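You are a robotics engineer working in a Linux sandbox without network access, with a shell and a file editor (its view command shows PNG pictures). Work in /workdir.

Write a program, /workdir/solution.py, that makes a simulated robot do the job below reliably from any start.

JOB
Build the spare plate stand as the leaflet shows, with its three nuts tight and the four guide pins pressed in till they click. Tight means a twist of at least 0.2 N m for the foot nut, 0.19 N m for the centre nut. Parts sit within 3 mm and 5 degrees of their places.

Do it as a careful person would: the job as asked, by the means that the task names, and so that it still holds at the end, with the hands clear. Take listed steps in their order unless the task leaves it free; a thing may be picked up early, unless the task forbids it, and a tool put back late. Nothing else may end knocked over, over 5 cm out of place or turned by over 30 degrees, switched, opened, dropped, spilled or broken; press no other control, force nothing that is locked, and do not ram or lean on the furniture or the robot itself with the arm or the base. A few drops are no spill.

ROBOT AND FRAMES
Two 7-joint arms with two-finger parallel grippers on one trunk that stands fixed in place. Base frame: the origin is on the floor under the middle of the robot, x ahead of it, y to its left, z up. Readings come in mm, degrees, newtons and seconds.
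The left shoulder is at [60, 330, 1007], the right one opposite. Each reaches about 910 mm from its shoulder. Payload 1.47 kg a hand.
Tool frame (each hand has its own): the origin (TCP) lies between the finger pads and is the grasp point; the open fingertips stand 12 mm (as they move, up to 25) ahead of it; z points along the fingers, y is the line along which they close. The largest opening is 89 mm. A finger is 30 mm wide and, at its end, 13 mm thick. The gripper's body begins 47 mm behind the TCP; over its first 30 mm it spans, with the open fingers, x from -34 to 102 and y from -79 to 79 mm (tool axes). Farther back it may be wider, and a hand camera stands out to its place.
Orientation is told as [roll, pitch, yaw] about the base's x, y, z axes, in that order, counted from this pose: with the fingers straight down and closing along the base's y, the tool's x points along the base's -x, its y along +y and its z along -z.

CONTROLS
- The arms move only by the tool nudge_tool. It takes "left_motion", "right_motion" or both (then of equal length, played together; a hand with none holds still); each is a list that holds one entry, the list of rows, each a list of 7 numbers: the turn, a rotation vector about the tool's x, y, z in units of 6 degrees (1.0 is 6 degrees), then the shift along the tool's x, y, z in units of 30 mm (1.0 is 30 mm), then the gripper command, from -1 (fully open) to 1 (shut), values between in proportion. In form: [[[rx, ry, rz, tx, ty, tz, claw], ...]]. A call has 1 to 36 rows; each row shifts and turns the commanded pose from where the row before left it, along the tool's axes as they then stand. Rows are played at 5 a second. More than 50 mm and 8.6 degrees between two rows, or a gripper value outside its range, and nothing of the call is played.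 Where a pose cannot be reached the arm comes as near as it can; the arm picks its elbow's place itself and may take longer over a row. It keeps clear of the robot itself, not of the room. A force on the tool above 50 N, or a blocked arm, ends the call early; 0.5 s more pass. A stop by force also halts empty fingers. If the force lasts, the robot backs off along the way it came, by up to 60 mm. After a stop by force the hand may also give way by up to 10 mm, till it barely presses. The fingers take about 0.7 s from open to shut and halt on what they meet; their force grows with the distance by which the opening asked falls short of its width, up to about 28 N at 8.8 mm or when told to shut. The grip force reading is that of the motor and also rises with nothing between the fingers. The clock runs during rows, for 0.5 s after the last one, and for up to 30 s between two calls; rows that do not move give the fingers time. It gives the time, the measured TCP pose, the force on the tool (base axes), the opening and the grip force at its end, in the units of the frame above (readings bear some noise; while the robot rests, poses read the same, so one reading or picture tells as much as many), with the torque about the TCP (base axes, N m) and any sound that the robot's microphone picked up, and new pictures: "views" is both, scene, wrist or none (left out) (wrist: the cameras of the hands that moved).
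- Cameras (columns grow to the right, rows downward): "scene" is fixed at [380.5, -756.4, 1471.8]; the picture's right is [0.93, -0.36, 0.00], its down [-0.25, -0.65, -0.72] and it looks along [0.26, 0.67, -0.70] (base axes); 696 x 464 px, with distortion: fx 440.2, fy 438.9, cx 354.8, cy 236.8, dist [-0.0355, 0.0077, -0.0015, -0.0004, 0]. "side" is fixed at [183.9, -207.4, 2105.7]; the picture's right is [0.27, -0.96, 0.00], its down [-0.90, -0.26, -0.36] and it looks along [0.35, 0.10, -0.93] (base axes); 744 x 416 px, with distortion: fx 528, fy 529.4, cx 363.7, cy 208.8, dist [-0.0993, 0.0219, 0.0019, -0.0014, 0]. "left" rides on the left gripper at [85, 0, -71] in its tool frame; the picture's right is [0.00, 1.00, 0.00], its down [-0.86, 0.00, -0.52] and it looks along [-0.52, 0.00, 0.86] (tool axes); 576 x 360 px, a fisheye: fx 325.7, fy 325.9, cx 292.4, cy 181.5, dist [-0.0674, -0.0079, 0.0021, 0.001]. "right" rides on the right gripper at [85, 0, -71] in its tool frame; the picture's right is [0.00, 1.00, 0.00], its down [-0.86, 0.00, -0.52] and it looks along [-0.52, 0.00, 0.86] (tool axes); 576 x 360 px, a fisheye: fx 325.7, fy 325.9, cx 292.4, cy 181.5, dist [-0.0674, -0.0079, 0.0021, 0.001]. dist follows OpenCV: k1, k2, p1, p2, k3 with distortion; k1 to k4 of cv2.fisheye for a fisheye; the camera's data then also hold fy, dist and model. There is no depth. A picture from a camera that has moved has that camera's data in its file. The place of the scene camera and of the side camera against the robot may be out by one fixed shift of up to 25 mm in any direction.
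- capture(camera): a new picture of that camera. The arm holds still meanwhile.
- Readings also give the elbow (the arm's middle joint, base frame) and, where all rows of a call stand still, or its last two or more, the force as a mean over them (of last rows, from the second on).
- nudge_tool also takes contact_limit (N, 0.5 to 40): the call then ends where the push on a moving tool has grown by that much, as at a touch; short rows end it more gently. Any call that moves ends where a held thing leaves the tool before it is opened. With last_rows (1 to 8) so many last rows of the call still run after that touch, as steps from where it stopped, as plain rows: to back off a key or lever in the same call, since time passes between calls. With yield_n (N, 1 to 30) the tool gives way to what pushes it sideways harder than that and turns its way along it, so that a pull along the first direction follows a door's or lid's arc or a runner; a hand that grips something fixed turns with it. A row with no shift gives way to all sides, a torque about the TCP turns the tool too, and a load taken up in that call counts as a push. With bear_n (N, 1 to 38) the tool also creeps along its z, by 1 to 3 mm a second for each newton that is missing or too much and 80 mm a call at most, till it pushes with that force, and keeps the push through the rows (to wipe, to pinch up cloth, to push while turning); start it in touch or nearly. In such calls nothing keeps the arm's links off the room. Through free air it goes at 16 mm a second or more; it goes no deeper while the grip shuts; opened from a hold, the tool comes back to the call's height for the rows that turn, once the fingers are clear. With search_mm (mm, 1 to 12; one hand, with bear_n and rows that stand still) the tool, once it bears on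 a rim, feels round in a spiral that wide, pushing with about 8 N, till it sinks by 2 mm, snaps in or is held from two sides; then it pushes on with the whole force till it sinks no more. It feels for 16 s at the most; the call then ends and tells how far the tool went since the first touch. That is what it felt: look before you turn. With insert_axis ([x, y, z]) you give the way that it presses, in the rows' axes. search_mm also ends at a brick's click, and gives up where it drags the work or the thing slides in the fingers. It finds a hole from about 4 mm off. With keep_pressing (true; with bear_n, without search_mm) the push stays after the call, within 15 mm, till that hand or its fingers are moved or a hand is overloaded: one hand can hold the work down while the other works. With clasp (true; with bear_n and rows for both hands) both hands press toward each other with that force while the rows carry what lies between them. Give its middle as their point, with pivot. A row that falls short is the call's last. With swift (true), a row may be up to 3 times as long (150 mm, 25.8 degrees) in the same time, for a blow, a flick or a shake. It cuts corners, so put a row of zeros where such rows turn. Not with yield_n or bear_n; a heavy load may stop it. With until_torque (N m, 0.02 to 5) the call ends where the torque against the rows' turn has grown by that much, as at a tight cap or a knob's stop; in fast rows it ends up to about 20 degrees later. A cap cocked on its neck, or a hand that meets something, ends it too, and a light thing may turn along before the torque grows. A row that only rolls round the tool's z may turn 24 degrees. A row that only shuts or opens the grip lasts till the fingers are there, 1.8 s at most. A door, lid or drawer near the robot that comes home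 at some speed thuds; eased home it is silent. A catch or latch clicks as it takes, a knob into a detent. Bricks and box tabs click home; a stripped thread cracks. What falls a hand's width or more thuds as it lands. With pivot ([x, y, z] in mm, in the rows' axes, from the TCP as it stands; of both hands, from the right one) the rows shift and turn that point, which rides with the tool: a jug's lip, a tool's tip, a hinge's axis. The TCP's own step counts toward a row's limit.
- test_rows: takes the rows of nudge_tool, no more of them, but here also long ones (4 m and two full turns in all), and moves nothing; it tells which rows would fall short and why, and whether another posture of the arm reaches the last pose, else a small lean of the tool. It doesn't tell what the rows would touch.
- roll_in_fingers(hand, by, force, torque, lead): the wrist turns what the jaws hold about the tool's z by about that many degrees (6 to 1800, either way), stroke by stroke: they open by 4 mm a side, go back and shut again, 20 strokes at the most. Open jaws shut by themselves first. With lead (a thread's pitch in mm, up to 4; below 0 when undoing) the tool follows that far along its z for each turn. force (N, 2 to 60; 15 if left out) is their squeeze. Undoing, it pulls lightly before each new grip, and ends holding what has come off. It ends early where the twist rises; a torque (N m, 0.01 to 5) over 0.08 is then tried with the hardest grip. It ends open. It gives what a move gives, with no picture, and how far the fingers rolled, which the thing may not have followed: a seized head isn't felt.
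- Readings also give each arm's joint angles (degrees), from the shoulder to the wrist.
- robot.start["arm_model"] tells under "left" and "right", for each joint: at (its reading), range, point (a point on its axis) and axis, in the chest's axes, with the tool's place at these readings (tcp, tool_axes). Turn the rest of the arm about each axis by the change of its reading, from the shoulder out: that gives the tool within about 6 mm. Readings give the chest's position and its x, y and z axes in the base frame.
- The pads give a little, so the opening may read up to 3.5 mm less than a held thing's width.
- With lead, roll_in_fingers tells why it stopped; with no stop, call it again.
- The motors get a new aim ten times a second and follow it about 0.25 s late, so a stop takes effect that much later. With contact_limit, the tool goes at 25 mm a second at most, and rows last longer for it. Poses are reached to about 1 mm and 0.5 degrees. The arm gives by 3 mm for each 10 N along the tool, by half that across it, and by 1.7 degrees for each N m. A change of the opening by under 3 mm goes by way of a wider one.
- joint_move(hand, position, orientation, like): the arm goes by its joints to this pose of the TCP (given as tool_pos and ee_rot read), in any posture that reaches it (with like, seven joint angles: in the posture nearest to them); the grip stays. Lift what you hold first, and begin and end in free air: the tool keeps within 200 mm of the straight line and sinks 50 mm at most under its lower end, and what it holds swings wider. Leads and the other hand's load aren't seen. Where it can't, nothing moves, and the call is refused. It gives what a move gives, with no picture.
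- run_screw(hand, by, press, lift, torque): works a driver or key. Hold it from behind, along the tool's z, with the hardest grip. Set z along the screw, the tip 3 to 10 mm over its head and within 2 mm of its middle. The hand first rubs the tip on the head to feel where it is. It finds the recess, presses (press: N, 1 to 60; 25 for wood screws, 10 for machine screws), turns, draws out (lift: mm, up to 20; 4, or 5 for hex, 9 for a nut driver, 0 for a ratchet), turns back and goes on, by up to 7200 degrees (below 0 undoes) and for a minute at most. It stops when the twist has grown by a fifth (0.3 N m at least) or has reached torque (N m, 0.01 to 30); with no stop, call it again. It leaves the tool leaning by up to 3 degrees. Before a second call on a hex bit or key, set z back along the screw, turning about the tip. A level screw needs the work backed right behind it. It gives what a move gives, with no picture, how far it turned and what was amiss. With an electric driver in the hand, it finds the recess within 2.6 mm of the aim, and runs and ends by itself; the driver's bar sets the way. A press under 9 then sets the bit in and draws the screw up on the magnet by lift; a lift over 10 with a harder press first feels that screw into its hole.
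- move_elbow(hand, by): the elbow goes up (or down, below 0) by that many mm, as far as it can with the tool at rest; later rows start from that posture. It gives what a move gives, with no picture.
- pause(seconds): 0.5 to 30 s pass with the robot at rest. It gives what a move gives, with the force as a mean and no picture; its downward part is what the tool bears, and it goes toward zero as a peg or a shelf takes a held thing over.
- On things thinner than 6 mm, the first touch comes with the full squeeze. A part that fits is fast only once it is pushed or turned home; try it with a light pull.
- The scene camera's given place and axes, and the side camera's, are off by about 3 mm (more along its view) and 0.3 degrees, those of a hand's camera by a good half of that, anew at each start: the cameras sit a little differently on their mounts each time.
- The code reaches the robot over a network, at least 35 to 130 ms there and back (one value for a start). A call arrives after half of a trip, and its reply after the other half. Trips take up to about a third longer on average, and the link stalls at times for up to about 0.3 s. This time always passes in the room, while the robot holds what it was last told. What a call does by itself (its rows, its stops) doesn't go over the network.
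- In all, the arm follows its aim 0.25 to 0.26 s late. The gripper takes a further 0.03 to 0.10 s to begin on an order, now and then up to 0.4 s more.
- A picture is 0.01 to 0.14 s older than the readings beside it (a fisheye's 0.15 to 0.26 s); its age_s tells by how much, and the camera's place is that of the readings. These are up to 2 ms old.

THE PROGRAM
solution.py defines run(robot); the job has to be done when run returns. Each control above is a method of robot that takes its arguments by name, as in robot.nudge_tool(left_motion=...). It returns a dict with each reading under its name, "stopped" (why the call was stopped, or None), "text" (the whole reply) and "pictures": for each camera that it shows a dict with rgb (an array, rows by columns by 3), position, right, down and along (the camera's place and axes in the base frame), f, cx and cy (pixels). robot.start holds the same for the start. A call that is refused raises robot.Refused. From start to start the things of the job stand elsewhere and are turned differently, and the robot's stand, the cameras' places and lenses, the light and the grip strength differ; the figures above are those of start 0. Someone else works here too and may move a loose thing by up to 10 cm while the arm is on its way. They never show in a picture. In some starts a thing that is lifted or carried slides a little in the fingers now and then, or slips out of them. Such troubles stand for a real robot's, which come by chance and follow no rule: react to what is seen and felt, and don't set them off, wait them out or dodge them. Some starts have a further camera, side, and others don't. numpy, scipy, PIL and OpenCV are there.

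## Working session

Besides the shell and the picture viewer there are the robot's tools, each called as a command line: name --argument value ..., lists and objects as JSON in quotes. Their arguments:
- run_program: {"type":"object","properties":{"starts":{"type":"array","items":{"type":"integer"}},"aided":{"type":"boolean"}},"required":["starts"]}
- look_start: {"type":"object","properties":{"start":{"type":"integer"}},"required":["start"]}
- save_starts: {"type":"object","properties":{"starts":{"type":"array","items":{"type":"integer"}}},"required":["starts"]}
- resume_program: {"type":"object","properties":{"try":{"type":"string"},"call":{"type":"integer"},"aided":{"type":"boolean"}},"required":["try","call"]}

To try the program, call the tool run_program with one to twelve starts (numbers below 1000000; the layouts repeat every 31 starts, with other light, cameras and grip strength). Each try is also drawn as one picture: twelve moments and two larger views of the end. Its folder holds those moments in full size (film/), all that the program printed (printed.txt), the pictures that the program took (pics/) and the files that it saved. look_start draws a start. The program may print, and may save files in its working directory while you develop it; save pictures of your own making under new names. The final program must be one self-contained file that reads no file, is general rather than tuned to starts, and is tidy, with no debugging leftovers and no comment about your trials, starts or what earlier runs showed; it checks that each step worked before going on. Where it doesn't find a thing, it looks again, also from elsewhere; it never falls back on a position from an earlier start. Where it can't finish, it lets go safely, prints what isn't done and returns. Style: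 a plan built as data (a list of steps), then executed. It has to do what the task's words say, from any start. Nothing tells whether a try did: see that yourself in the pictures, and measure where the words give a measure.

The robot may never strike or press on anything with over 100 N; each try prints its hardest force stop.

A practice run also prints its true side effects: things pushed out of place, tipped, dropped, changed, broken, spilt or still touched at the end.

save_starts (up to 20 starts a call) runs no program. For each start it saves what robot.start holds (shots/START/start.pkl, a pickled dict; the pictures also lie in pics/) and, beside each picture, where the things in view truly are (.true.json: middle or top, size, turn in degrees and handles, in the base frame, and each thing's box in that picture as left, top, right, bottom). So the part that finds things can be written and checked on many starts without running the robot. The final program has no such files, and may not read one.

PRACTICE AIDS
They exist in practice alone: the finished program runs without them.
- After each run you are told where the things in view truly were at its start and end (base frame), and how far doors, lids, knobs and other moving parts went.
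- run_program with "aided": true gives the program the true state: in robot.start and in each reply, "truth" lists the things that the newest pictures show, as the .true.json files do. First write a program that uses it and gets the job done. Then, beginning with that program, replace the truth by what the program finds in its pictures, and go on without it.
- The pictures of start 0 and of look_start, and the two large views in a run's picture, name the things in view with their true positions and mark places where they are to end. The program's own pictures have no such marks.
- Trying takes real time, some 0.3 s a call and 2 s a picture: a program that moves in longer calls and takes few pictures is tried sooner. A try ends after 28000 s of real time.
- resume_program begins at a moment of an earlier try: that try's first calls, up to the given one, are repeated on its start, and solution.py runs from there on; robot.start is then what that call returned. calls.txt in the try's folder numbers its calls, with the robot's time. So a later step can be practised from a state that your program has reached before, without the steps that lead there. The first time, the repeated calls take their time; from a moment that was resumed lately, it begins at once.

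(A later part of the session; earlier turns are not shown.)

```bash
cd /workdir && sed -i 's/_attempt\b/_attempt7/g; s/\b_fit\b/_fit7/g; s/\b_travel\b/_travel7/g' dev/x7.py && grep -n "_attempt\|_fit7\|_travel7" dev/x7.py && cat dev/src/g_job.py
```

```text
6:_travel7 = Job.travel
11:        if name in ('column', 'slide', 'carrier') and round(float(self.arm.pose[:3, 3].sum()) * 10) % 2: return _travel7(self, pose, opening)
20:    _travel7(self, pose, opening)
22:_fit7 = Job.set_in
25:    _fit7(self, seat)
27:_attempt7 = Job.attempt
29:    ok = _attempt7(self, title, *a)


# ---------------------------------------------------------------- the work

@dataclass(eq=False)
class Seat:
    """A part's place on its parent, the height above that at which the two meet, and that at which it rests when set down."""
    kind: Kind
    parent: Kind
    place: tuple
    entry: float
    proud: float = 0.0
    torque: float = 0.0


HIGH_LOOKOUTS = ((620, 330), (620, -330), (560, 100), (560, -100), (700, 450), (700, -450))
LOOKOUTS = {"left": ((60, 340), (170, 220), (150, 20), (20, 130)), "right": ((20, -450), (0, -280), (110, -130))}
STILL, SLIDING = (0.3, 0.5, 0.5, 0.3, 0.3, 0.7), (0.3, 0.5, 4, 0.3, 0.3, 0.7)
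TILTING, TURNING = (0.3, 0.5, 0.5, 0.3, 3, 0.7), (3, 0.5, 3, 0.5, 4, 1)
# How a load may have moved in the fingers. Each group is tried only if the fit so far falls that much short of the usual.
SLIPS = (
    (0, [((0, 0, 0, 0, 0, 0), STILL)]),
    (0.03, [((0, 0, -fall, 0, pitch, 0), freedom) for fall in (0, 5)
            for pitch, freedom in ((0, SLIDING), (0, TILTING), (0, TURNING), (8, TURNING), (-8, TURNING))]),
    (0.15, [((0, 0, -fall, 0, 0, 0), SLIDING) for fall in range(10, 51, 5)]),
    (0.15, [((ahead, 0, -fall, 0, pitch, 0), TURNING) for pitch in (0, 8, -8, 16, -16, 26, -26, 40, -40)
            for ahead, fall in ((0, 0), (0, -5), (0, 7), (4, 2), (-4, 2))]),
)
SCATTER = ((0, 0), (0, 0), (1.5, 0), (-1.5, 0), (0, 1.5), (0, -1.5))
STROKE_LIFT = 3.0
ATTEMPTS = 8
# A picture that shows nothing usable can also make the arithmetic fail.
MISHAPS = (Trouble, ArithmeticError, LookupError, ValueError)


class Job:
    def __init__(self, robot):
        self.arms = {hand: Arm(robot, hand) for hand in HANDS}
        self.arm, self.bench = self.arms["left"], Bench()
        self.seated, self.fast, self.stand_is_lost = {}, set(), False
        self.load = self.move = self.origin = self.grasp = self.usual_grasp = self.usual_support = None

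    # ---- getting about

    def use(self, hand):
        if self.arm.hand != hand:
            self.park()
        self.arm = self.arms[hand]
        if self.arm.swivel >= 90:
            self.unwind()
        return self.arm

    def high_pose(self, x, y):
        place = np.array([x, y * side_of(self.arm.hand), 1120])
        return tool(place, outward(self.arm.hand, place))

    def park(self):
        self.travel(self.high_pose(280, 620), OPEN)

    def unwind(self):
        """Brings an arm that has twisted itself back to its usual posture, high above the table."""
        with contextlib.suppress(Trouble):
            self.travel(self.high_pose(520, 450), OPEN)
        self.arm.swing(self.high_pose(520, 450))

    def travel(self, pose, opening=0.0):
        """Takes the hand to a pose by a clear path, changing its opening under way, or first if the goal is too narrow."""
        arm, obstacles = self.arm, self.bench.obstacles(self.load)
        if not self.load and room_around(arm.hand, pose[None], fingers(arm.width), obstacles).min() < 0:
            arm.grip(opening)
        riding = fingers(arm.width) + (self.load.kind.solids.at(inv(self.grasp)) if self.load else fingers(opening))
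        path = route(arm.hand, arm.pose, pose, riding, obstacles, self.load and self.bench.pits())
        early = min(2, len(path) - 1)
        arm.follow(path, [arm.opening] * early + [opening] * (len(path) - early))
        arm.raise_elbow()

    def look_from(self, hand, pose):
        """A view from that pose, or from higher up if there is no room for the hand."""
        poses = np.array(within_reach(hand, [raised(pose, by) for by in (0, 50, 100, 150, 200)]))
        room = room_around(hand, poses, fingers(OPEN), self.bench.obstacles()).min(axis=1)
        self.use(hand)
        self.travel(poses[np.argmax(room.clip(max=15))], OPEN)
        return self.arm.look()

    def close_views(self, place):
        """Three views of whatever is on the table at a place."""
        place = np.append(place[:2], self.bench.top_near(place))
        hand = min(HANDS, key=lambda hand: norm(place - shoulder(hand)) - 80 * (hand == self.arm.hand))
        return [self.look_from(hand, camera_pose(place, 290, outward(hand, place) + turn, pitch))
                for turn, pitch in ((60, 12), (0, 31), (-60, 12))]

    # ---- finding things

    @property
    def base(self):
        return self.bench.all(BASE)[0]

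    def lookout(self, offset):
        return camera_pose(self.base.place + (*offset, 0), 400)

    def find_base(self):
        views = []
        for x, y in HIGH_LOOKOUTS:
            hand, pose = "left" if y > 0 else "right", camera_pose((x, y, TABLE), 540)
            if len(views) < 2:
                self.arm = self.arms[hand]
                self.arm.swing(pose)
                views.append(self.arm.look())
            else:
                views.append(self.look_from(hand, pose))
            if len(views) > 1:
                self.bench = Bench()
                self.bench.measure_room(views)
                if self.bench.discover(views, [BASE]):
                    return
        raise Trouble("the base is nowhere to be seen")

    def survey(self):
        """Looks over the whole table, checks each arm and its camera against the base, and finds all things."""
        views, base = [], self.base
        for hand, offsets in LOOKOUTS.items():
            side = side_of(hand)
            poses = [self.lookout(offset) for offset in offsets]
            poses += [camera_pose(base.place + (0, 30 * side, 13), 280, 180 + turn * side, pitch)
                      for turn, pitch in ((0, 5), (90, 15), (-90, 15))]
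            own = [self.look_from(hand, pose) for pose in poses]
            mount, pose, support = calibrate(base.pose, own, Solids())
            if support < 0.5:
                self.stand_is_lost = True
                raise Trouble(f"the {hand} camera does not show the base clearly")
            base.pose = base.pose if views else pose
            self.arm.mount, self.arm.offset = mount, self.arm.offset + base.place - pose[:3, 3]
            for view in own:
                view.mount, view.given = mount, shifted(view.given, base.place - pose[:3, 3])
            views += own
        self.bench.discover(views, (COLUMN, CARRIER, SLIDE, HOLDER, REST, RAIL, FOOT_NUT, PIN, CENTRE_NUT))

    def examine(self, kind, place, seat=None):
        """Looks closely at a place for a missing part, which may also have come to sit in the seat."""
        views = self.close_views(place)
        if not (seat and seat.kind is kind and self.confirm(seat, views, 0.72)):
            self.bench.discover(views, [kind], place, enough=1.9)

    def search(self, seat=None):
        """Looks again for any part whose place is not known, first where it was last seen, and for the rest that the carrier hid."""
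        bench, views = self.bench, []
        for kind in bench.missing((REST, *PARTS)):
            if kind in bench.last_seen:
                self.examine(kind, bench.last_seen.pop(kind), seat)
        places = [(hand, self.lookout(offset)) for hand, offsets in LOOKOUTS.items() for offset in offsets]
        for hand, pose in sorted(places, key=lambda place: (place[0] != self.arm.hand, norm(place[1] - self.arm.pose))):
            if not bench.missing(PARTS):
                return
            views.append(self.look_from(hand, pose))
            bench.review(views[-1])
            for thing in bench.discover(views, bench.missing(PARTS)) if len(views) > 1 else ():
                bench.forget(thing)
                self.examine(thing.kind.upright, thing.place, seat)

    def sight_stand(self, view, piece=None):
        """Brings the stand's place up to date from a view: first as a whole, then by the piece that matters, if it shows well."""
        support = self.bench.track_stand([view])
        note("stand", *DEV["stand"])
        if support <= STAND_SUPPORT:
            self.stand_is_lost = True
            raise Trouble("the stand is not where it was")
        if piece and len(outline(piece.kind, piece.pose, view, self.bench.solids(piece))[0]) > 30:
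            pose, support = refine(piece.kind, piece.pose, [view], self.bench.solids(piece), (1, 1, 0.2, 0.05, 0.05, 1), CLOSE)
            if support > 0.6:
                self.bench.move_stand(piece, pose)

    # ---- picking up

    def still_there(self, thing, view):
        """Fits a part afresh to a view, and tells whether it lies as the plan took it to."""
        pose, support = self.bench.fit(thing, [view], 1.2)
        if support < 0.85:
            pose, support = max((pose, support), self.bench.fit(thing, [view], 6), key=lambda fit: fit[1] + 0.1 * (fit[0] is pose))
        if support < 0.5:
            self.bench.disprove(thing)
            return False
        shift, thing.pose = thing.distance_from(pose), pose
        return not self.bench.turn_over(thing, view) and shift < 4

    def approach(self, move):
        """Brings the open hand round the part. Returns False if things are no longer as the plan took them to be."""
        thing, arm = move.thing, self.use(move.hand)
        self.travel(raised(thing.pose @ move.held, HOVER), move.grip.opening)
        view = arm.look()
        if self.bench.review(view) or not self.still_there(thing, view):
            return False
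        for height in (HOVER / 2, 4):
            if arm.feel(raised(thing.pose @ move.held, height), 8):
                self.bench.disprove(thing)
                raise Trouble(f"the hand met something on its way down to the {thing.kind.name}")
        if not self.still_there(thing, arm.look()):
            arm.go(raised(arm.pose, HOVER))
            return False
        arm.settle(thing.pose @ move.held, 1.0)
        return True

    def take(self, move):
        """Shuts the hand on the part, sees how it sits between the fingers and lifts it a little."""
        thing, arm = move.thing, self.arm
        arm.grip(0)
        if thing.kind in FLAT_RAILS and 0.9 < abs(arm.width - move.grip.width) < 3 and abs(arm.width - 17) < 2:
            thing.kind = RAIL if arm.width > 17 else RAIL_ON_SIDE
            raise Trouble("the rail's width shows that it lies another way up")
        view = arm.look()
        miss = inv(move.held) @ inv(thing.pose) @ arm.pose
        guess = arm.pose @ inv(move.held @ frame(miss[:3, 3] * (1, 0, 1), pitch=math.degrees(math.asin(miss[0, 2]))))
        freedom = (1.5, 0.5, 1 if thing.is_propped else 0.3, 0.3, 0.7, 0 if thing.kind.is_round else 1)
        thing.pose, support = refine(thing.kind, guess, [view], self.bench.solids(thing), freedom, WIDE, self.pivot())
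        if support < 0.5 or not -3.5 < arm.width - move.grip.width < 2.5:
            self.bench.disprove(thing)
            raise Trouble(f"the fingers did not get a proper hold of the {thing.kind.name}")
        if thing.kind is CARRIER:
            self.bench.last_seen[REST] = thing.place
        self.load, self.origin, self.usual_support = thing, thing.pose, support
        self.grasp = self.usual_grasp = inv(thing.pose) @ arm.pose
        arm.go(raised(arm.pose, 25), 12)

    def pivot(self):
        """The level frame between the finger pads, about whose y axis a held part may turn."""
        return frame(apply(self.arm.pose, (0, 0, 15)), tool_angles(self.arm.pose)[0])

    def see_load(self, view):
        """Finds how the load sits in the hand, where it may have slid down or turned. Returns whether it could."""
        thing, pivot, expected = self.load, self.pivot(), self.arm.pose @ inv(self.usual_grasp)
        kind, others, region = thing.kind, self.bench.solids(thing), view.covered_by(thing.kind.solids.at(expected), 20)
        best_score = best_support = -np.inf
        for shortfall, trials in SLIPS:
            for change, freedom in trials if best_support < self.usual_support - shortfall else ():
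                pose, support = refine(kind, pivot @ twist(change) @ inv(pivot) @ expected, [view], others, freedom, WIDE, pivot)
                shift = apply(pose - expected, (0, 0, kind.height / 2))
                doubt = 0.05 * norm(shift * (1, 1, 0.3 if shift[2] < 0 else 1)) + 0.025 * turn_between(pose, expected)
                score = support + view.overlap(kind, pose, region) - min(doubt, 0.35)
                if score > best_score:
                    best_score, best_support, thing.pose = score, support, pose
        DEV["support"] = best_support
        if best_support < 0.45 or self.arm.width < self.move.grip.width - 4:
            return False
        self.grasp = inv(thing.pose) @ self.arm.pose
        if thing.distance_from(expected) > 2:
            self.usual_grasp = self.grasp
        return True

    # ---- setting down

    def withdraw(self):
        """Rises until the fingertips are above whatever stands between them."""
        pose = self.arm.pose
        self.rise(np.clip(self.bench.top_near(pose[:3, 3]) + 40 - pose[2, 3], 30, 110))

    def rise(self, height, step=20.0):
        """Goes straight up by that much, or as far as the arm reaches and nothing overhangs the hand."""
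        arm, rises = self.arm, np.linspace(0, height, 12)
        poses = np.array([raised(arm.pose, by) for by in rises])
        room = room_around(arm.hand, poses, fingers(arm.width), self.bench.obstacles(self.load))
        is_free = (room > np.minimum(room[0] - 2, 3)).all(axis=1) & ((Posture(arm.hand, poses).stretch <= FULL_STRETCH) | (rises <= 30))
        arm.go(poses[np.cumprod(is_free).sum() - 1], step)

    def let_go(self):
        """Opens the hand and rises. Returns what it held."""
        arm, thing = self.arm, self.load
        arm.ease()
        thing.pose, self.load = arm.pose @ inv(self.grasp), None
        arm.grip(self.move.grip.opening)
        self.withdraw()
        return thing

    def set_down(self, goal, is_tipped=False):
        """Lowers the load until it touches and lets go. If it has swung round in the fingers, it is lowered as it hangs."""
        arm = self.arm

        def has_swung():
            return turn_between(self.grasp, self.move.held) > 20

        def over(height):
            return raised(goal, height) @ (self.move.held if has_swung() else self.grasp)

        self.travel(over(90 if has_swung() else 45))
        self.see_load(arm.look())
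        if arm.width < EMPTY:
            raise Trouble(f"the {self.load.kind.name} is no longer in the hand")
        arm.feel(over(22), 8) or arm.feel(over(8), 8) or arm.feel(over(-12 if has_swung() else -5), 4, 4)
        thing = self.let_go()
        if is_tipped:
            goal = max(goal @ symmetries(thing.kind) @ tipping(thing.kind), key=lambda pose: pose[2, 2])
            thing.kind, goal[2, 3] = thing.kind.becomes, TABLE
        thing.pose = goal
        self.still_there(thing, arm.look())

    def set_in(self, seat):
        """Lines the load up with its seat by sight and lowers it by feel, trying a little aside if it meets the rim."""
        arm, thing, parent, clicks = self.arm, self.load, self.parent_of(seat), self.arm.clicks
        inside = inv(parent.pose) @ self.move.goal

        def over(height, offset=(0, 0)):
            return shifted(parent.pose @ inside, self.pivot()[:3, :3] @ (*offset, height)) @ self.grasp

        def height():
            return (arm.pose @ inv(self.grasp) - parent.pose @ inside)[2, 3]

        def take_aim():
            view = arm.look()
            if not self.see_load(view):
                raise Trouble(f"the {thing.kind.name} has slipped in the hand")
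            self.sight_stand(view, parent)

        self.fast.discard(seat)
        self.travel(over(seat.entry + 22))
        take_aim()
        for tried, offset in enumerate(SCATTER):
            arm.go(over(seat.entry + 9))
            take_aim()
            if tried and thing.distance_from(arm.pose @ inv(self.move.held)) > 6:
                raise Trouble(f"the {thing.kind.name} has shifted in the hand and does not go into its place")
            arm.settle(over(seat.entry + 4, offset), 0.6, inv(self.grasp)[:3, 3])
            arm.feel(over(max(seat.entry - 7, seat.proud - 2), offset), 4, 3)
            note("height", height())
            self.sink(seat, height)
            for force, highest in ((16, 10), (24, 6.5)) if thing.kind is PIN else ():
                if arm.clicks == clicks and height() < highest:
                    arm.bear(force)
                    note("pressed", force, height(), arm.clicks - clicks)
                if arm.clicks > clicks:
                    self.fast.add(seat)
            if seat in self.fast or thing.kind is not PIN and height() < seat.proud + 3:
                self.bench.forget(self.let_go())
                if not self.confirm(seat, [arm.look()]):
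                    raise Trouble(f"the {thing.kind.name} is not seen in its place")
                return
            arm.ease()
            arm.go(raised(arm.pose, max(seat.entry + 9 - height(), 3)), 10)
        self.stand_is_lost = True
        raise Trouble(f"the {thing.kind.name} does not go into its place")

    def sink(self, seat, height):
        """Lowers the load for as long as it makes way, giving way a little sideways wherever it catches."""
        arm, before, start = self.arm, np.inf, self.arm.pose
        while seat.proud + 1.5 < height() < before - 0.5 and norm((arm.pose - start)[:2, 3]) < 5:
            before = height()
            if before < seat.entry - 3:
                arm.feel(raised(arm.pose, seat.proud - 3 - before), 9)
                note("height feel", height())
            if height() > seat.proud + 1.5:
                arm.bear(7)
                note("height bear", height())

    def confirm(self, seat, views, least_support=0.5):
        """Checks by sight whether a part sits in a seat, and notes it if so. A pin that has not clicked counts as loose."""
        thing = Thing(seat.kind, raised(self.place_of(seat), 0 if seat in self.fast else seat.proud))
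        pose, support = refine(thing.kind, thing.pose, views, self.bench.solids(), (1, 1, 0.5, 0.3, 0.3, 1), CLOSE)
        shares = [self.bench.share(thing, view, thing.kind.colours) for view in views]
        note("confirm", thing.kind.name, float(support), thing.distance_from(pose), np.array(shares))
        if support < least_support or thing.distance_from(pose) > 3 or any(share < 0.3 for share in shares):
            return False
        thing.pose = frame((*pose[:2, 3], thing.place[2]), heading(pose[:3, 0]))
        self.bench.things.append(thing)
        if thing.kind is not PIN or seat in self.fast:
            thing.loose, self.seated[seat] = False, thing
        return True

    def shift(self, move):
        """Shuts the hand on a part and turns or drags it without lifting it. It then has to be looked for again."""
        arm = self.arm
        arm.grip(0)
        if move.purpose == "drag":
            start = arm.pose
            arm.feel(shifted(start, move.goal[:3, 3] - move.thing.place + (0, 0, 2)), 20)
            move.thing.pose = shifted(move.thing.pose, (arm.pose - start)[:3, 3])
            arm.ease()
        arm.grip(move.grip.opening)
        self.withdraw()
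        self.bench.forget(move.thing)

    def carry_out(self, move, seat=None):
        self.move = move
        if not self.approach(move):
            return
        if move.purpose in ("twist", "drag"):
            self.shift(move)
            return
        self.take(move)
        if move.purpose == "fit":
            self.set_in(seat)
        else:
            self.set_down(move.goal, move.purpose == "tip")

    # ---- after trouble

    def recover(self):
        """Gets the hand free and clear, putting back what it still holds, and makes the planner try another grip."""
        arm, thing = self.arm, self.load
        arm.ease()
        if self.move:
            self.move.grip.cost += 1
        if thing:
            arm.grip(0)
            thing.pose = arm.pose @ inv(self.grasp)
        if thing and arm.width >= EMPTY:
            rises = np.arange(15, 91, 15)
            room = thing.kind.solids.gaps(np.array([raised(thing.pose, by) for by in rises]), self.bench.solids(thing))
            self.rise(rises[np.argmax(room.min(axis=1).clip(max=5))], 12)
            self.set_down(self.origin)
        else:
            if arm.opening == 0 and arm.width >= EMPTY:
                arm.grip(min(arm.width + 10, OPEN))
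            self.load = None
            if thing:
                note("DROP", thing.kind.name, six(thing.pose))
                self.bench.forget(thing)
            with contextlib.suppress(Trouble):
                self.rise(np.clip(TABLE + 300 - arm.pose[2, 3], 0, HOVER))
            if arm.swivel > 45:
                self.unwind()
        if self.stand_is_lost:
            self.stand_is_lost = not self.bench.find_stand([self.look_from(arm.hand, self.lookout((0, y))) for y in (80, -80)])

    def attempt(self, title, action, *details):
        """Carries out one step of the plan, again and again if there is trouble. Returns whether it is done."""
        for attempt in range(ATTEMPTS):
            try:
                if attempt:
                    self.recover()
                action(self, *details)
                return True
            except MISHAPS as trouble:
                print(f"{title}: {trouble}")
                self.stand_is_lost |= isinstance(trouble, Bump)
        return False

    def give_up(self):
        """Leaves nothing in the hand and takes it away."""
        def set_down_here():
            if self.load:
                self.arm.feel(raised(self.arm.pose, TABLE - self.arm.pose[2, 3]), 5)
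                self.let_go()

        for action in (self.recover, set_down_here, self.park):
            try:
                action()
            except MISHAPS as trouble:
                print(f"giving up: {trouble}")

    # ---- the steps

    def parent_of(self, seat):
        return self.bench.all(seat.parent)[0]

    def place_of(self, seat):
        return self.parent_of(seat).pose @ frame(seat.place)

    def fit(self, seat):
        """Brings a part into a seat, by way of whatever moves that takes."""
        for _ in range(16):
            if seat not in self.seated:
                self.search(seat)
            if seat in self.seated:
                return
            move = plan_move(self.bench, self.bench.all(seat.kind, loose=True), self.place_of(seat), seat.entry + 20)
            if move is None:
                for thing in self.bench.all(seat.kind, loose=True):
                    self.bench.forget(thing)
                raise Trouble(f"no {seat.kind.name} is within reach")
            self.carry_out(move, seat)
        raise Trouble(f"the {seat.kind.name} is still not in its place")

    def make_room(self, *seats):
        """Moves aside a part that stands where the hand must swing to turn these nuts."""
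        def roomy():
            strokes = [plan_strokes(self.bench, seat.kind, self.place_of(seat), self.seated.get(seat)) for seat in seats]
            return all(stroke and stroke.first - stroke.last > 45 for stroke in strokes)

        for _ in range(4):
            self.search()
            move = not roomy() and plan_clearing(self.bench, [self.place_of(seat)[:3, 3] for seat in seats], roomy)
            if not move:
                return
            self.carry_out(move)

    def fetch(self, *kinds):
        """Brings nearer those parts of these kinds that the finished stand would put out of reach."""
        for _ in range(5):
            self.search()
            moves = (plan_fetching(self.bench, thing) for kind in kinds for thing in self.bench.all(kind, loose=True))
            move = next(filter(None, moves), None)
            if not move:
                return
            self.carry_out(move)

    def tighten(self, seat):
        """Turns a nut down stroke by stroke. Once it resists, goes on in small steps until the twist reads high enough."""
        self.make_room(seat)
        nut = self.seated[seat]
        plan = plan_strokes(self.bench, seat.kind, self.place_of(seat), nut)
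        if plan is None:
            raise Trouble(f"there is no room to turn the {seat.kind.name}")
        arm, opening = self.use(plan.hand), plan.grip.opening
        note("strokes", plan.hand, tool_angles(plan.grip.pose)[1], plan.first, plan.last, plan.entry)

        def sweep(start, end):
            return [frame(self.place_of(seat)[:3, 3] + (0, 0, STROKE_LIFT), yaw) @ plan.grip.pose
                    for yaw in np.linspace(start, end, math.ceil(abs(start - end) / 6) + 1)]

        self.travel(raised(sweep(plan.entry, plan.first)[0], 25), opening)
        self.sight_stand(arm.look(), self.parent_of(seat))
        stroke, axis = sweep(plan.first, plan.last), self.place_of(seat)[:3, 3]
        if arm.feel(sweep(plan.entry, plan.first)[0], 8):
            raise Trouble(f"the hand met something on its way down to the {seat.kind.name}")
        arm.follow(sweep(plan.entry, plan.first))
        turns, resists, firm = 0.0, False, 0
        while firm < 3:
            if turns > seat.proud + 4:
                raise Trouble(f"the {seat.kind.name} does not get tight")
            start = None
            if resists:
                twists = self.turn_in_steps(axis, min(plan.first - plan.last, 60))
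                note("twists", turns, np.array(twists))
                firm, resists = firm + sum(twist > seat.torque + 0.02 for twist in twists), max(twists) > 0.15
            else:
                stopped = arm.play(stroke[:1] + stroke, [opening] + [0] * len(stroke), until_torque=0.22)
                resists, start = stopped or arm.torque_about(axis) > 0.12 or turns > seat.proud + 1, None if stopped else stroke[-1]
            here = plan.first + wrap(tool_angles(arm.pose)[0] - plan.first)
            turns += max(plan.first - here, 10) / 360
            back = [arm.pose if start is None else start] + sweep(here, plan.first if firm < 3 else plan.entry)[1:]
            arm.follow(back, [opening] * len(back), start)
            arm.raise_elbow()
        self.withdraw()
        view, nut.pose = arm.look(), self.place_of(seat)
        self.sight_stand(view)
        pose, support = refine(nut.kind, raised(nut.pose, 2), [view], self.bench.solids(nut), (1, 1, 3, 0, 0, 0), WIDE)
        if support > 0.6 and pose[2, 3] - nut.place[2] > seat.proud - 1.5:
            raise Trouble(f"the {seat.kind.name} is stiff but not down on its seat")
        self.fast.add(seat)

    def turn_in_steps(self, axis, angle):
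        """Grips a nut and turns it 5 degrees at a time, giving way to sideways force. Returns the twist after each step."""
        arm, twists = self.arm, []
        arm.grip(0)
        for _ in range(round(angle / 5)):
            arm.follow([shifted(turned(arm.pose, axis, -5), arm.force * GIVE)])
            twists.append(arm.torque_about(axis))
        return twists

    def inspect(self, *seats):
        """Looks at the finished stand and fits again whichever of these parts is out of its place."""
        views = self.close_views(self.base.place)
        self.sight_stand(views[1], self.parent_of(seats[0]))
        for seat in seats:
            if seat in self.seated:
                self.bench.forget(self.seated.pop(seat))
                self.confirm(seat, views)
            self.fit(seat)


COLUMN_SEAT = Seat(COLUMN, BASE, (0, 0, 13), 21)
FOOT_NUT_SEATS = [Seat(FOOT_NUT, BASE, (x, y, 19), 15, 6, 0.2) for x, y in pair(78)]
SLIDE_SEAT = Seat(SLIDE, COLUMN, (0, 0, 81), 55)
CARRIER_SEAT = Seat(CARRIER, SLIDE, (0, 0, 68), 23)
CENTRE_NUT_SEAT = Seat(CENTRE_NUT, SLIDE, (0, 0, 78), 13, 6.5, 0.19)
RAIL_SEATS = [Seat(RAIL, CARRIER, (0, y, 10), 7) for y in (31.5, -31.5)]
PIN_SEATS = [Seat(PIN, CARRIER, (x, y, 2), 8, 4) for x, y in corners(62, 50)]

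PLAN = [
    ("find the base", Job.find_base),
    ("find the parts", Job.survey),
    ("set the column on the base", Job.fit, COLUMN_SEAT),
    ("make room for the foot nuts", Job.make_room, *FOOT_NUT_SEATS),
    ("put on the first foot nut", Job.fit, FOOT_NUT_SEATS[0]),
    ("tighten the first foot nut", Job.tighten, FOOT_NUT_SEATS[0]),
    ("put on the second foot nut", Job.fit, FOOT_NUT_SEATS[1]),
    ("tighten the second foot nut", Job.tighten, FOOT_NUT_SEATS[1]),
    ("put the slide in the column", Job.fit, SLIDE_SEAT),
    ("bring far parts nearer", Job.fetch, CENTRE_NUT, RAIL, PIN),
    ("lay the carrier on the slide", Job.fit, CARRIER_SEAT),
    ("put on the centre nut", Job.fit, CENTRE_NUT_SEAT),
    ("tighten the centre nut", Job.tighten, CENTRE_NUT_SEAT),
    *((f"lay rail {number}", Job.fit, seat) for number, seat in enumerate(RAIL_SEATS, 1)),
    *((f"press in guide pin {number}", Job.fit, seat) for number, seat in enumerate(PIN_SEATS, 1)),
    ("check the rails and pins", Job.inspect, *RAIL_SEATS, *PIN_SEATS),
    ("take the hands away", Job.park),
]


def run(robot):
    job = Job(robot)
    for number, step in enumerate(PLAN):
        if not job.attempt(*step):
            job.give_up()
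            print("Not done:", ", ".join(title for title, *_ in PLAN[number:]))
            return
    print("The stand is built.")
```

```bash
cd /workdir && cat dev/src/d_arm.py dev/src/b_parts.py
```

```text
# ---------------------------------------------------------------- the arms

FINGERS_DOWN = np.diag([-1.0, 1.0, -1.0, 1.0])
OPEN, EMPTY = 89.0, 3.0
CAMERA, CAMERA_AXIS = np.array([85.0, 0.0, -71.0]), np.array([-0.515, 0.0, 0.857])
PALM = (block((-32, 32), (-53, 53), (-47, -150)) + block((-9, 9), (-86, 86), (-45, -90)) + block((-58, -32), (-18, 18), (-78, -117))
        + block((70, 110), (-16, 16), (-62, -99)) + block((32, 80), (-10, 10), (-85, -135)) + rod(84, (-150, -290))).grown(3)
UPPER_ARM, FOREARM, ELBOW_BENDS, WRIST_BACK, WRIST_OFFSET, LINK_RADIUS = 297.7, 351.2, (10.16, 12.75), 247.0, 76.0, 78.0
FULL_STRETCH = 640.0
GIVE = np.array([0.2, 0.2, 0.3])


def tool(place, yaw=0.0, pitch=0.0, roll=0.0):
    """The tool's pose with its line of closing turned by yaw and tilted by roll, and its fingers leaning about that line by pitch."""
    return frame(place, yaw, roll=roll) @ frame(pitch=pitch) @ FINGERS_DOWN


def tool_angles(pose):
    """Yaw, pitch and roll of a tool pose."""
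    return Rotation.from_matrix((pose @ FINGERS_DOWN)[:3, :3]).as_euler("ZXY", degrees=True)[[0, 2, 1]]


def fingertip(opening):
    """How far the fingertips stand ahead of the TCP."""
    return float(np.interp(opening, (0, 13, 26, 45, 67, 89), (24.3, 25.3, 25.0, 23.5, 19.5, 12.5)))


def fingers(opening):
    tip, inner = fingertip(opening), opening / 2
    return union(block((-half, half), (side * inner, side * (inner + thick)), zs) for side in (1, -1)
                 for half, thick, zs in ((15, 13, (tip, tip - 34)), (15, 21, (tip - 34, tip - 46)), (13, 32, (tip - 46, -50))))


def camera_pose(target, distance, yaw=180.0, pitch=31.0):
    """The tool pose at which its camera looks at a target from a distance; straight down unless told otherwise."""
    return tool(target, yaw, pitch) @ frame(-CAMERA - distance * CAMERA_AXIS)


def side_of(hand):
    return 1 if hand == "left" else -1


def shoulder(hand):
    return np.array([60.0, 330.0 * side_of(hand), 1007.0])


def outward(hand, place):
    """The tool's yaw at which the last joint is in the middle of its range."""
    return 180 + heading(place - shoulder(hand))


class Posture:
    """How an arm stands, elbow up, for each of a list of tool poses."""

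    def __init__(self, hand, poses):
        poses = np.reshape(poses, (-1, 4, 4))
        across, along = poses[:, :3, 0], poses[:, :3, 2]
        hub = poses[:, :3, 3] - WRIST_BACK * along - shoulder(hand)
        forearm = np.column_stack([hub[:, :2], -0.5 * norm(hub[:, :2], axis=1)])

        def dot(a, b):
            return (a * b).sum(axis=1)

        def square_to_tool(vector):
            return vector - dot(vector, along)[:, None] * along

        def pointing(rise):
            return np.column_stack([np.cos(rise) * np.cos(bearing), np.cos(rise) * np.sin(bearing), np.sin(rise)])

        ahead = square_to_tool(hub * (1, 1, 0))
        ahead /= norm(ahead, axis=1, keepdims=True)
        for _ in range(8):
            offset = square_to_tool(forearm)
            offset += np.maximum(0.3 - dot(offset, ahead), 0)[:, None] * ahead
            offset /= norm(offset, axis=1, keepdims=True)
            wrist = hub - WRIST_OFFSET * offset
            self.stretch = norm(wrist, axis=1)
            span = np.clip(self.stretch, 60, UPPER_ARM + FOREARM - 0.01)
            bearing, rise = np.arctan2(wrist[:, 1], wrist[:, 0]), np.arcsin(wrist[:, 2] / self.stretch)
            upper = np.arccos((UPPER_ARM ** 2 + span ** 2 - FOREARM ** 2) / (2 * UPPER_ARM * span))
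            lower = np.arccos((FOREARM ** 2 + span ** 2 - UPPER_ARM ** 2) / (2 * FOREARM * span))
            forearm = pointing(rise - lower - math.radians(ELBOW_BENDS[1]))
        level, hinge, sign = np.cross((0, 0, 1), pointing(0 * rise)), np.cross(offset, along), -side_of(hand)
        self.joints = np.degrees(np.column_stack([
            sign * bearing, np.pi / 2 - rise - upper, 0 * rise, upper + lower,
            sign * np.arctan2(dot(np.cross(level, hinge), forearm), dot(level, hinge)), np.arctan2(dot(forearm, offset), dot(forearm, along)),
            sign * np.arctan2(dot(np.cross(offset, across), along), dot(offset, across))]))
        self.joints += (0, -ELBOW_BENDS[0], 0, sum(ELBOW_BENDS), 0, 0, 0)
        self.links = shoulder(hand) + wrist[:, None] - np.array([0, 60, 120])[:, None] * forearm[:, None]

    @property
    def strain(self):
        """How near the arm is to its limits: 0 at ease, infinite beyond them."""
        _, _, _, elbow, roll, bend, spin = self.joints.T
        used = np.array([(self.stretch - 600) / (FULL_STRETCH - 600), (elbow - 145) / 20, (np.abs(roll) - 60) / 50,
                         (35 - bend) / 55, (bend - 125) / 25, (np.abs(spin) - 100) / 50]).clip(0)
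        return np.where(used.max(axis=0) > 1, np.inf, (used ** 2).sum(axis=0) + np.abs(spin) / 400)


def within_reach(hand, poses):
    """The poses, each drawn toward the shoulder as far as the arm needs."""
    poses = np.array(poses)
    for _ in range(4):
        inward = (shoulder(hand) - poses[:, :3, 3]) * (1, 1, 0)
        excess = np.maximum(Posture(hand, poses).stretch - FULL_STRETCH + 0.5, 0)
        poses[:, :3, 3] += inward * (1.05 * excess / norm(inward, axis=1))[:, None]
    return list(poses)


def line(hand, start, end, step=40.0, turn=7.5):
    """Poses along the straight way from one pose to another, never winding the wrist through its limit."""
    first, last = tool_angles(start), tool_angles(end)
    for angles, pose in ((first, start), (last, end)):
        middle = outward(hand, pose[:3, 3])
        angles[0] = middle + wrap(angles[0] - middle)
    way, turning = end[:3, 3] - start[:3, 3], norm(last - first) * (1 + max(abs(first[2]), abs(last[2])) / 120)
    count = max(1, math.ceil(max(norm(way) / step, turning / turn)))
    return [tool(start[:3, 3] + way * t, *(first + (last - first) * t)) for t in np.arange(1, count + 1) / count]


class Arm:
    def __init__(self, robot, hand):
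        self.robot, self.hand, self.reply = robot, hand, robot.start
        self.opening, self.mount, self.offset = OPEN, np.eye(4), np.zeros(3)
        self.clicks = 0

    def call(self, control, **arguments):
        try:
            self.reply = getattr(self.robot, control)(**arguments)
        except self.robot.Refused as refusal:
            raise Trouble(f"a move of the {self.hand} arm was refused: {refusal}") from None
        self.clicks += any(sound in self.reply["text"].partition("heard:")[2] for sound in ("snap", "click"))

    def read(self, name):
        return np.array(self.reply[f"{self.hand}_{name}"], float)

    @property
    def pose(self):
        return frame(self.read("tool_pos") + self.offset, *self.read("ee_rot")[::-1]) @ FINGERS_DOWN

    @property
    def width(self):
        return float(self.read("gripper_width"))

    @property
    def force(self):
        return self.read("ft_force")

    @property
    def swivel(self):
        """How far the upper arm has turned about itself, away from the posture with the elbow on top."""
        return abs(self.read("joint angles")[2])

    def torque_about(self, point):
        """The torque on the tool about the vertical through a point, in N m."""
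        return self.read("torque")[2] + np.cross(self.pose[:3, 3] - point, self.force)[2] / 1000

    def play(self, poses, openings=None, start=None, **options):
        """Moves through the poses, from the measured one unless told another start. Returns why it was stopped, if it was."""
        openings = openings or [self.opening] * len(poses)
        rows, last = [], self.pose if start is None else start
        for goal, opening in zip(poses, openings):
            for pose in line(self.hand, last, goal, 45, 8.3):
                change, last = inv(last) @ pose, pose
                turn = Rotation.from_matrix(change[:3, :3]).as_rotvec(degrees=True)
                rows.append(np.round([*turn / 6, *change[:3, 3] / 30, np.clip(1 - 2 * opening / OPEN, -1, 1)], 6).tolist())
        for first in range(0, len(rows), 36):
            self.call("nudge_tool", **{f"{self.hand}_motion": [rows[first:first + 36]]}, **options)
            if self.reply["stopped"]:
                break
        self.opening = openings[-1]
        if "left the tool" in (self.reply["stopped"] or ""):
            raise Trouble(f"the part slipped out of the {self.hand} hand")
        if "out of reach" in self.reply["text"] and not self.reply["stopped"] and norm((last - self.pose)[:3, 3]) > 15:
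            raise Trouble(f"the {self.hand} arm falls short of where it should go")
        return self.reply["stopped"]

    def follow(self, poses, openings=None, start=None):
        stopped = self.play(poses, openings, start)
        if stopped:
            raise Bump(f"the {self.hand} arm was {stopped}")

    def go(self, pose, step=20.0):
        self.follow(line(self.hand, self.pose, pose, step))

    def feel(self, pose, limit, step=15.0):
        """Goes straight toward a pose until the tool meets that much resistance. Returns whether it did."""
        return bool(self.play(line(self.hand, self.pose, pose, step), contact_limit=limit))

    def bear(self, force):
        """Pushes straight down with that force for a moment, giving way sideways."""
        self.play([self.pose] * 8, bear_n=force, yield_n=1, insert_axis=(-self.pose[2, :3]).round(4).tolist())

    def ease(self):
        """Gives way to what pushes on the tool, so that nothing is left under strain."""
        if norm(self.force) > 2.5:
            self.play([shifted(self.pose, self.force * GIVE)])

    def settle(self, pose, tolerance, point=(0, 0, 0)):
        """Goes to a pose nearby, and again while a point that rides with the tool reads too far off."""
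        for _ in range(3):
            if norm((apply(pose, point) - apply(self.pose, point)) * (1, 1, 0.6)) > tolerance or turn_between(pose, self.pose) > 1:
                self.go(pose)

    def grip(self, opening):
        self.play([self.pose], [opening])

    def wait(self, seconds=0.5):
        self.call("pause", seconds=seconds)

    def raise_elbow(self):
        """Lifts an elbow that has swung aside. Past a quarter turn that winds the arm up further, so it waits until the elbow is low."""
        if self.swivel > 30 and (self.swivel < 90 or self.read("elbow")[2] < 1150):
            self.call("move_elbow", hand=self.hand, by=150)

    def swing(self, pose):
        """Goes to a pose through free air by the joints, ending with the elbow up."""
        self.call("joint_move", hand=self.hand, position=pose[:3, 3].tolist(), orientation=tool_angles(pose)[::-1].tolist(),
                  like=Posture(self.hand, pose).joints[0].tolist())

    def look(self):
        self.wait()
        picture = self.robot.capture(camera=self.hand)["pictures"][self.hand]
        return View(picture, fingers(self.width).grown(1.5).at(self.pose), self.mount, self.offset)


# ---------------------------------------------------------------- the things on the table

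@dataclass(eq=False)
class Kind:
    """A type of thing, lying in one way. Its frame is level and lies in the middle of its underside.

    turns is the number of headings at which it looks the same, faint holds the edges that pictures do not show well.
    For a fallen part, posture is the upright part's frame, and becomes is the kind that one tipping makes of it.
    """
    name: str
    colours: tuple
    solids: Solids
    holes: Solids = field(default_factory=Solids)
    faint: Solids = field(default_factory=Solids)
    turns: int = 2
    count: int = 1
    bevel: float = 0.0
    upright: "Kind" = None
    becomes: "Kind" = None
    posture: np.ndarray = field(default_factory=frame)

    def __post_init__(self):
        self.upright, self.is_round = self.upright or self, self.turns > 2
        self.skin, self.core = self.solids.skin(6), self.solids.grown(-min(2.5, self.solids.halves.min())).skin(6)
        self.height = self.skin[:, 2].max()
        self.radius = norm(self.skin[:, :2], axis=1).max()
        step = np.clip(self.radius / 20, 1.5, 8)
        rims = self.solids.rims(step)
        filled = sum(self.solids.distance(rims[:, 0] + 0.2 * (a * rims[:, 1] + b * rims[:, 2])) < 0
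                     for a, b in corners(1, 1))
        rims[:, 0] -= self.bevel * (rims[:, 1] + rims[:, 2])
        mouths = self.holes.rims(step)
        mouths = mouths[self.solids.distance(mouths[:, 0] + 0.2 * mouths[:, 2]) > 0]
        self.edges = np.concatenate([rims[filled == 1], mouths])

    def fallen(self, manner, posture, turns=1, becomes=None):
        points = self.solids.at(posture).rims(1)[:, 0]
        low, high = points.min(axis=0), points.max(axis=0)
        posture = shifted(posture, -np.append((low + high)[:2] / 2, low[2]))
        return replace(self, name=f"{self.name} {manner}", solids=self.solids.at(posture), holes=self.holes.at(posture),
                       faint=self.faint.at(posture), turns=turns, becomes=becomes or self, posture=posture)


BASE = Kind("base", ("dark",), slab(230, 130, (0, 13)) + rod(6, (13, 34), pair(78)), bevel=0.3)
COLUMN = Kind("column", ("metal",), slab(190, 56, (0, 6)) + slab(80, 42.4, (6, 136)),
              rod(8.5, (0, 6), pair(78)) + slab(73, 35, (3, 136)))
SLIDE = Kind("slide", ("dark",), slab(72, 33.5, (0, 55)) + slab(79.4, 42.4, (55, 68.5))
             + rod(5.5, (68.5, 91)) + rod(5.5, (68.5, 76), pair(28)), faint=slab(80, 40, (-1, 3)))
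CARRIER = Kind("carrier", ("metal",), slab(94, 48, (0, 10)) + slab(30, 120, (0, 10), pair(62))
               + rod(5, (10, 17), corners(54, 31.5)), rod(8.5, (0, 10), [(0, 0)] + pair(28)) + rod(9.5, (0, 10), corners(62, 50)),
               bevel=0.35)
RAIL = Kind("rail", ("blue",), slab(122, 18, (0, 16)), count=2)
FOOT_NUT = Kind("foot nut", ("orange", "wood"), rod(25.1, (0, 16)) + rod(27, (0.8, 15)), rod(7, (0, 16)) + rod(10.4, (8, 16)),
                turns=24, count=2, faint=rod(30, (14, 15.5)) + rod(30, (-1, 0.5)))
CENTRE_NUT = Kind("centre nut", ("metal", "wood", "orange"), rod(23.2, (0, 12.3)) + rod(25.6, (0.7, 11.5)), rod(7.2, (0, 12.3)) + rod(10.6, (6, 12.3)),
                  turns=24, faint=rod(30, (11, 12)) + rod(30, (-1, 0.4)))
PIN = Kind("guide pin", ("red",), rod(6, (0, 8)) + rod(13.6, (8, 29)) + rod(6.2, (29, 38.6)), turns=24, count=4,
           faint=rod(16, (28.5, 38)) + rod(16, (-1, 2)))
HOLDER = Kind("parts holder", ("dark",), slab(84, 84, (0, 17)))
REST = Kind("wooden rest", ("wood", "orange"), slab(102, 10, (0, 4)) + slab(10, 76, (0, 12), pair(56)))
LEAFLET = Kind("leaflet", ("metal", "dark", "blue", "red", "orange", "wood"), slab(420, 193, (0, 2)))
LEAFLET_BOARD = Kind("leaflet's board", (), slab(420, 2, (0, 328)).at(frame((0, -96, 0), roll=-36)))
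FINISHED_STAND = Kind("finished stand", (), slab(80, 43, (0, 162)) + slab(154, 120, (162, 200)))
PARTS = (COLUMN, CARRIER, SLIDE, RAIL, FOOT_NUT, PIN, CENTRE_NUT)
NUTS = (FOOT_NUT, CENTRE_NUT)

FLAT_COLUMN = COLUMN.fallen("lying flat", frame(pitch=93) @ frame(yaw=90))
FLAT_SLIDE = SLIDE.fallen("lying flat", frame(pitch=85.4) @ frame(yaw=90))
SLIDE_ON_EDGE = SLIDE.fallen("on its edge", frame(pitch=86.2))
FOOT_NUT_ON_EDGE = FOOT_NUT.fallen("on its edge", frame(pitch=90))
CENTRE_NUT_ON_EDGE = CENTRE_NUT.fallen("on its edge", frame(pitch=90))
FOOT_NUT_UPSIDE_DOWN = FOOT_NUT.fallen("upside down", frame(pitch=180), 24, FOOT_NUT_ON_EDGE)
CENTRE_NUT_UPSIDE_DOWN = CENTRE_NUT.fallen("upside down", frame(pitch=180), 24, CENTRE_NUT_ON_EDGE)
LYING_PIN = PIN.fallen("lying down", frame(pitch=90))
RAIL_ON_END = RAIL.fallen("on its end", frame(pitch=90))
RAIL_ON_SIDE = RAIL.fallen("on its side", frame(roll=90), 2, RAIL_ON_END)
RAIL_UPSIDE_DOWN = RAIL.fallen("upside down", frame(roll=180), 2, RAIL_ON_END)
FLAT_RAILS = (RAIL, RAIL_ON_SIDE, RAIL_UPSIDE_DOWN)
OTHER_WAY_UP = {RAIL: RAIL_UPSIDE_DOWN, FOOT_NUT: FOOT_NUT_UPSIDE_DOWN, FOOT_NUT_UPSIDE_DOWN: FOOT_NUT,
                CENTRE_NUT: CENTRE_NUT_UPSIDE_DOWN, CENTRE_NUT_UPSIDE_DOWN: CENTRE_NUT}
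# The fallen parts that their outline tells from upright ones.
FALLEN = (FLAT_COLUMN, FLAT_SLIDE, SLIDE_ON_EDGE, FOOT_NUT_ON_EDGE, CENTRE_NUT_ON_EDGE, LYING_PIN, RAIL_ON_SIDE, RAIL_ON_END)


@dataclass(eq=False)
class Thing:
    kind: Kind
    pose: np.ndarray
    loose: bool = True

    @property
    def place(self):
        return self.pose[:3, 3]

    @property
    def solids(self):
        return self.kind.solids.at(self.pose)

    def distance_from(self, pose):
        """How far any point of it would shift if it took that pose."""
        return np.abs(apply(pose, self.kind.skin) - apply(self.pose, self.kind.skin)).max()

    @property
    def is_propped(self):
        """Whether it rests on something other than the table."""
        return self.place[2] > TABLE + 1.5 or self.pose[2, 2] < math.cos(math.radians(1.5))
```

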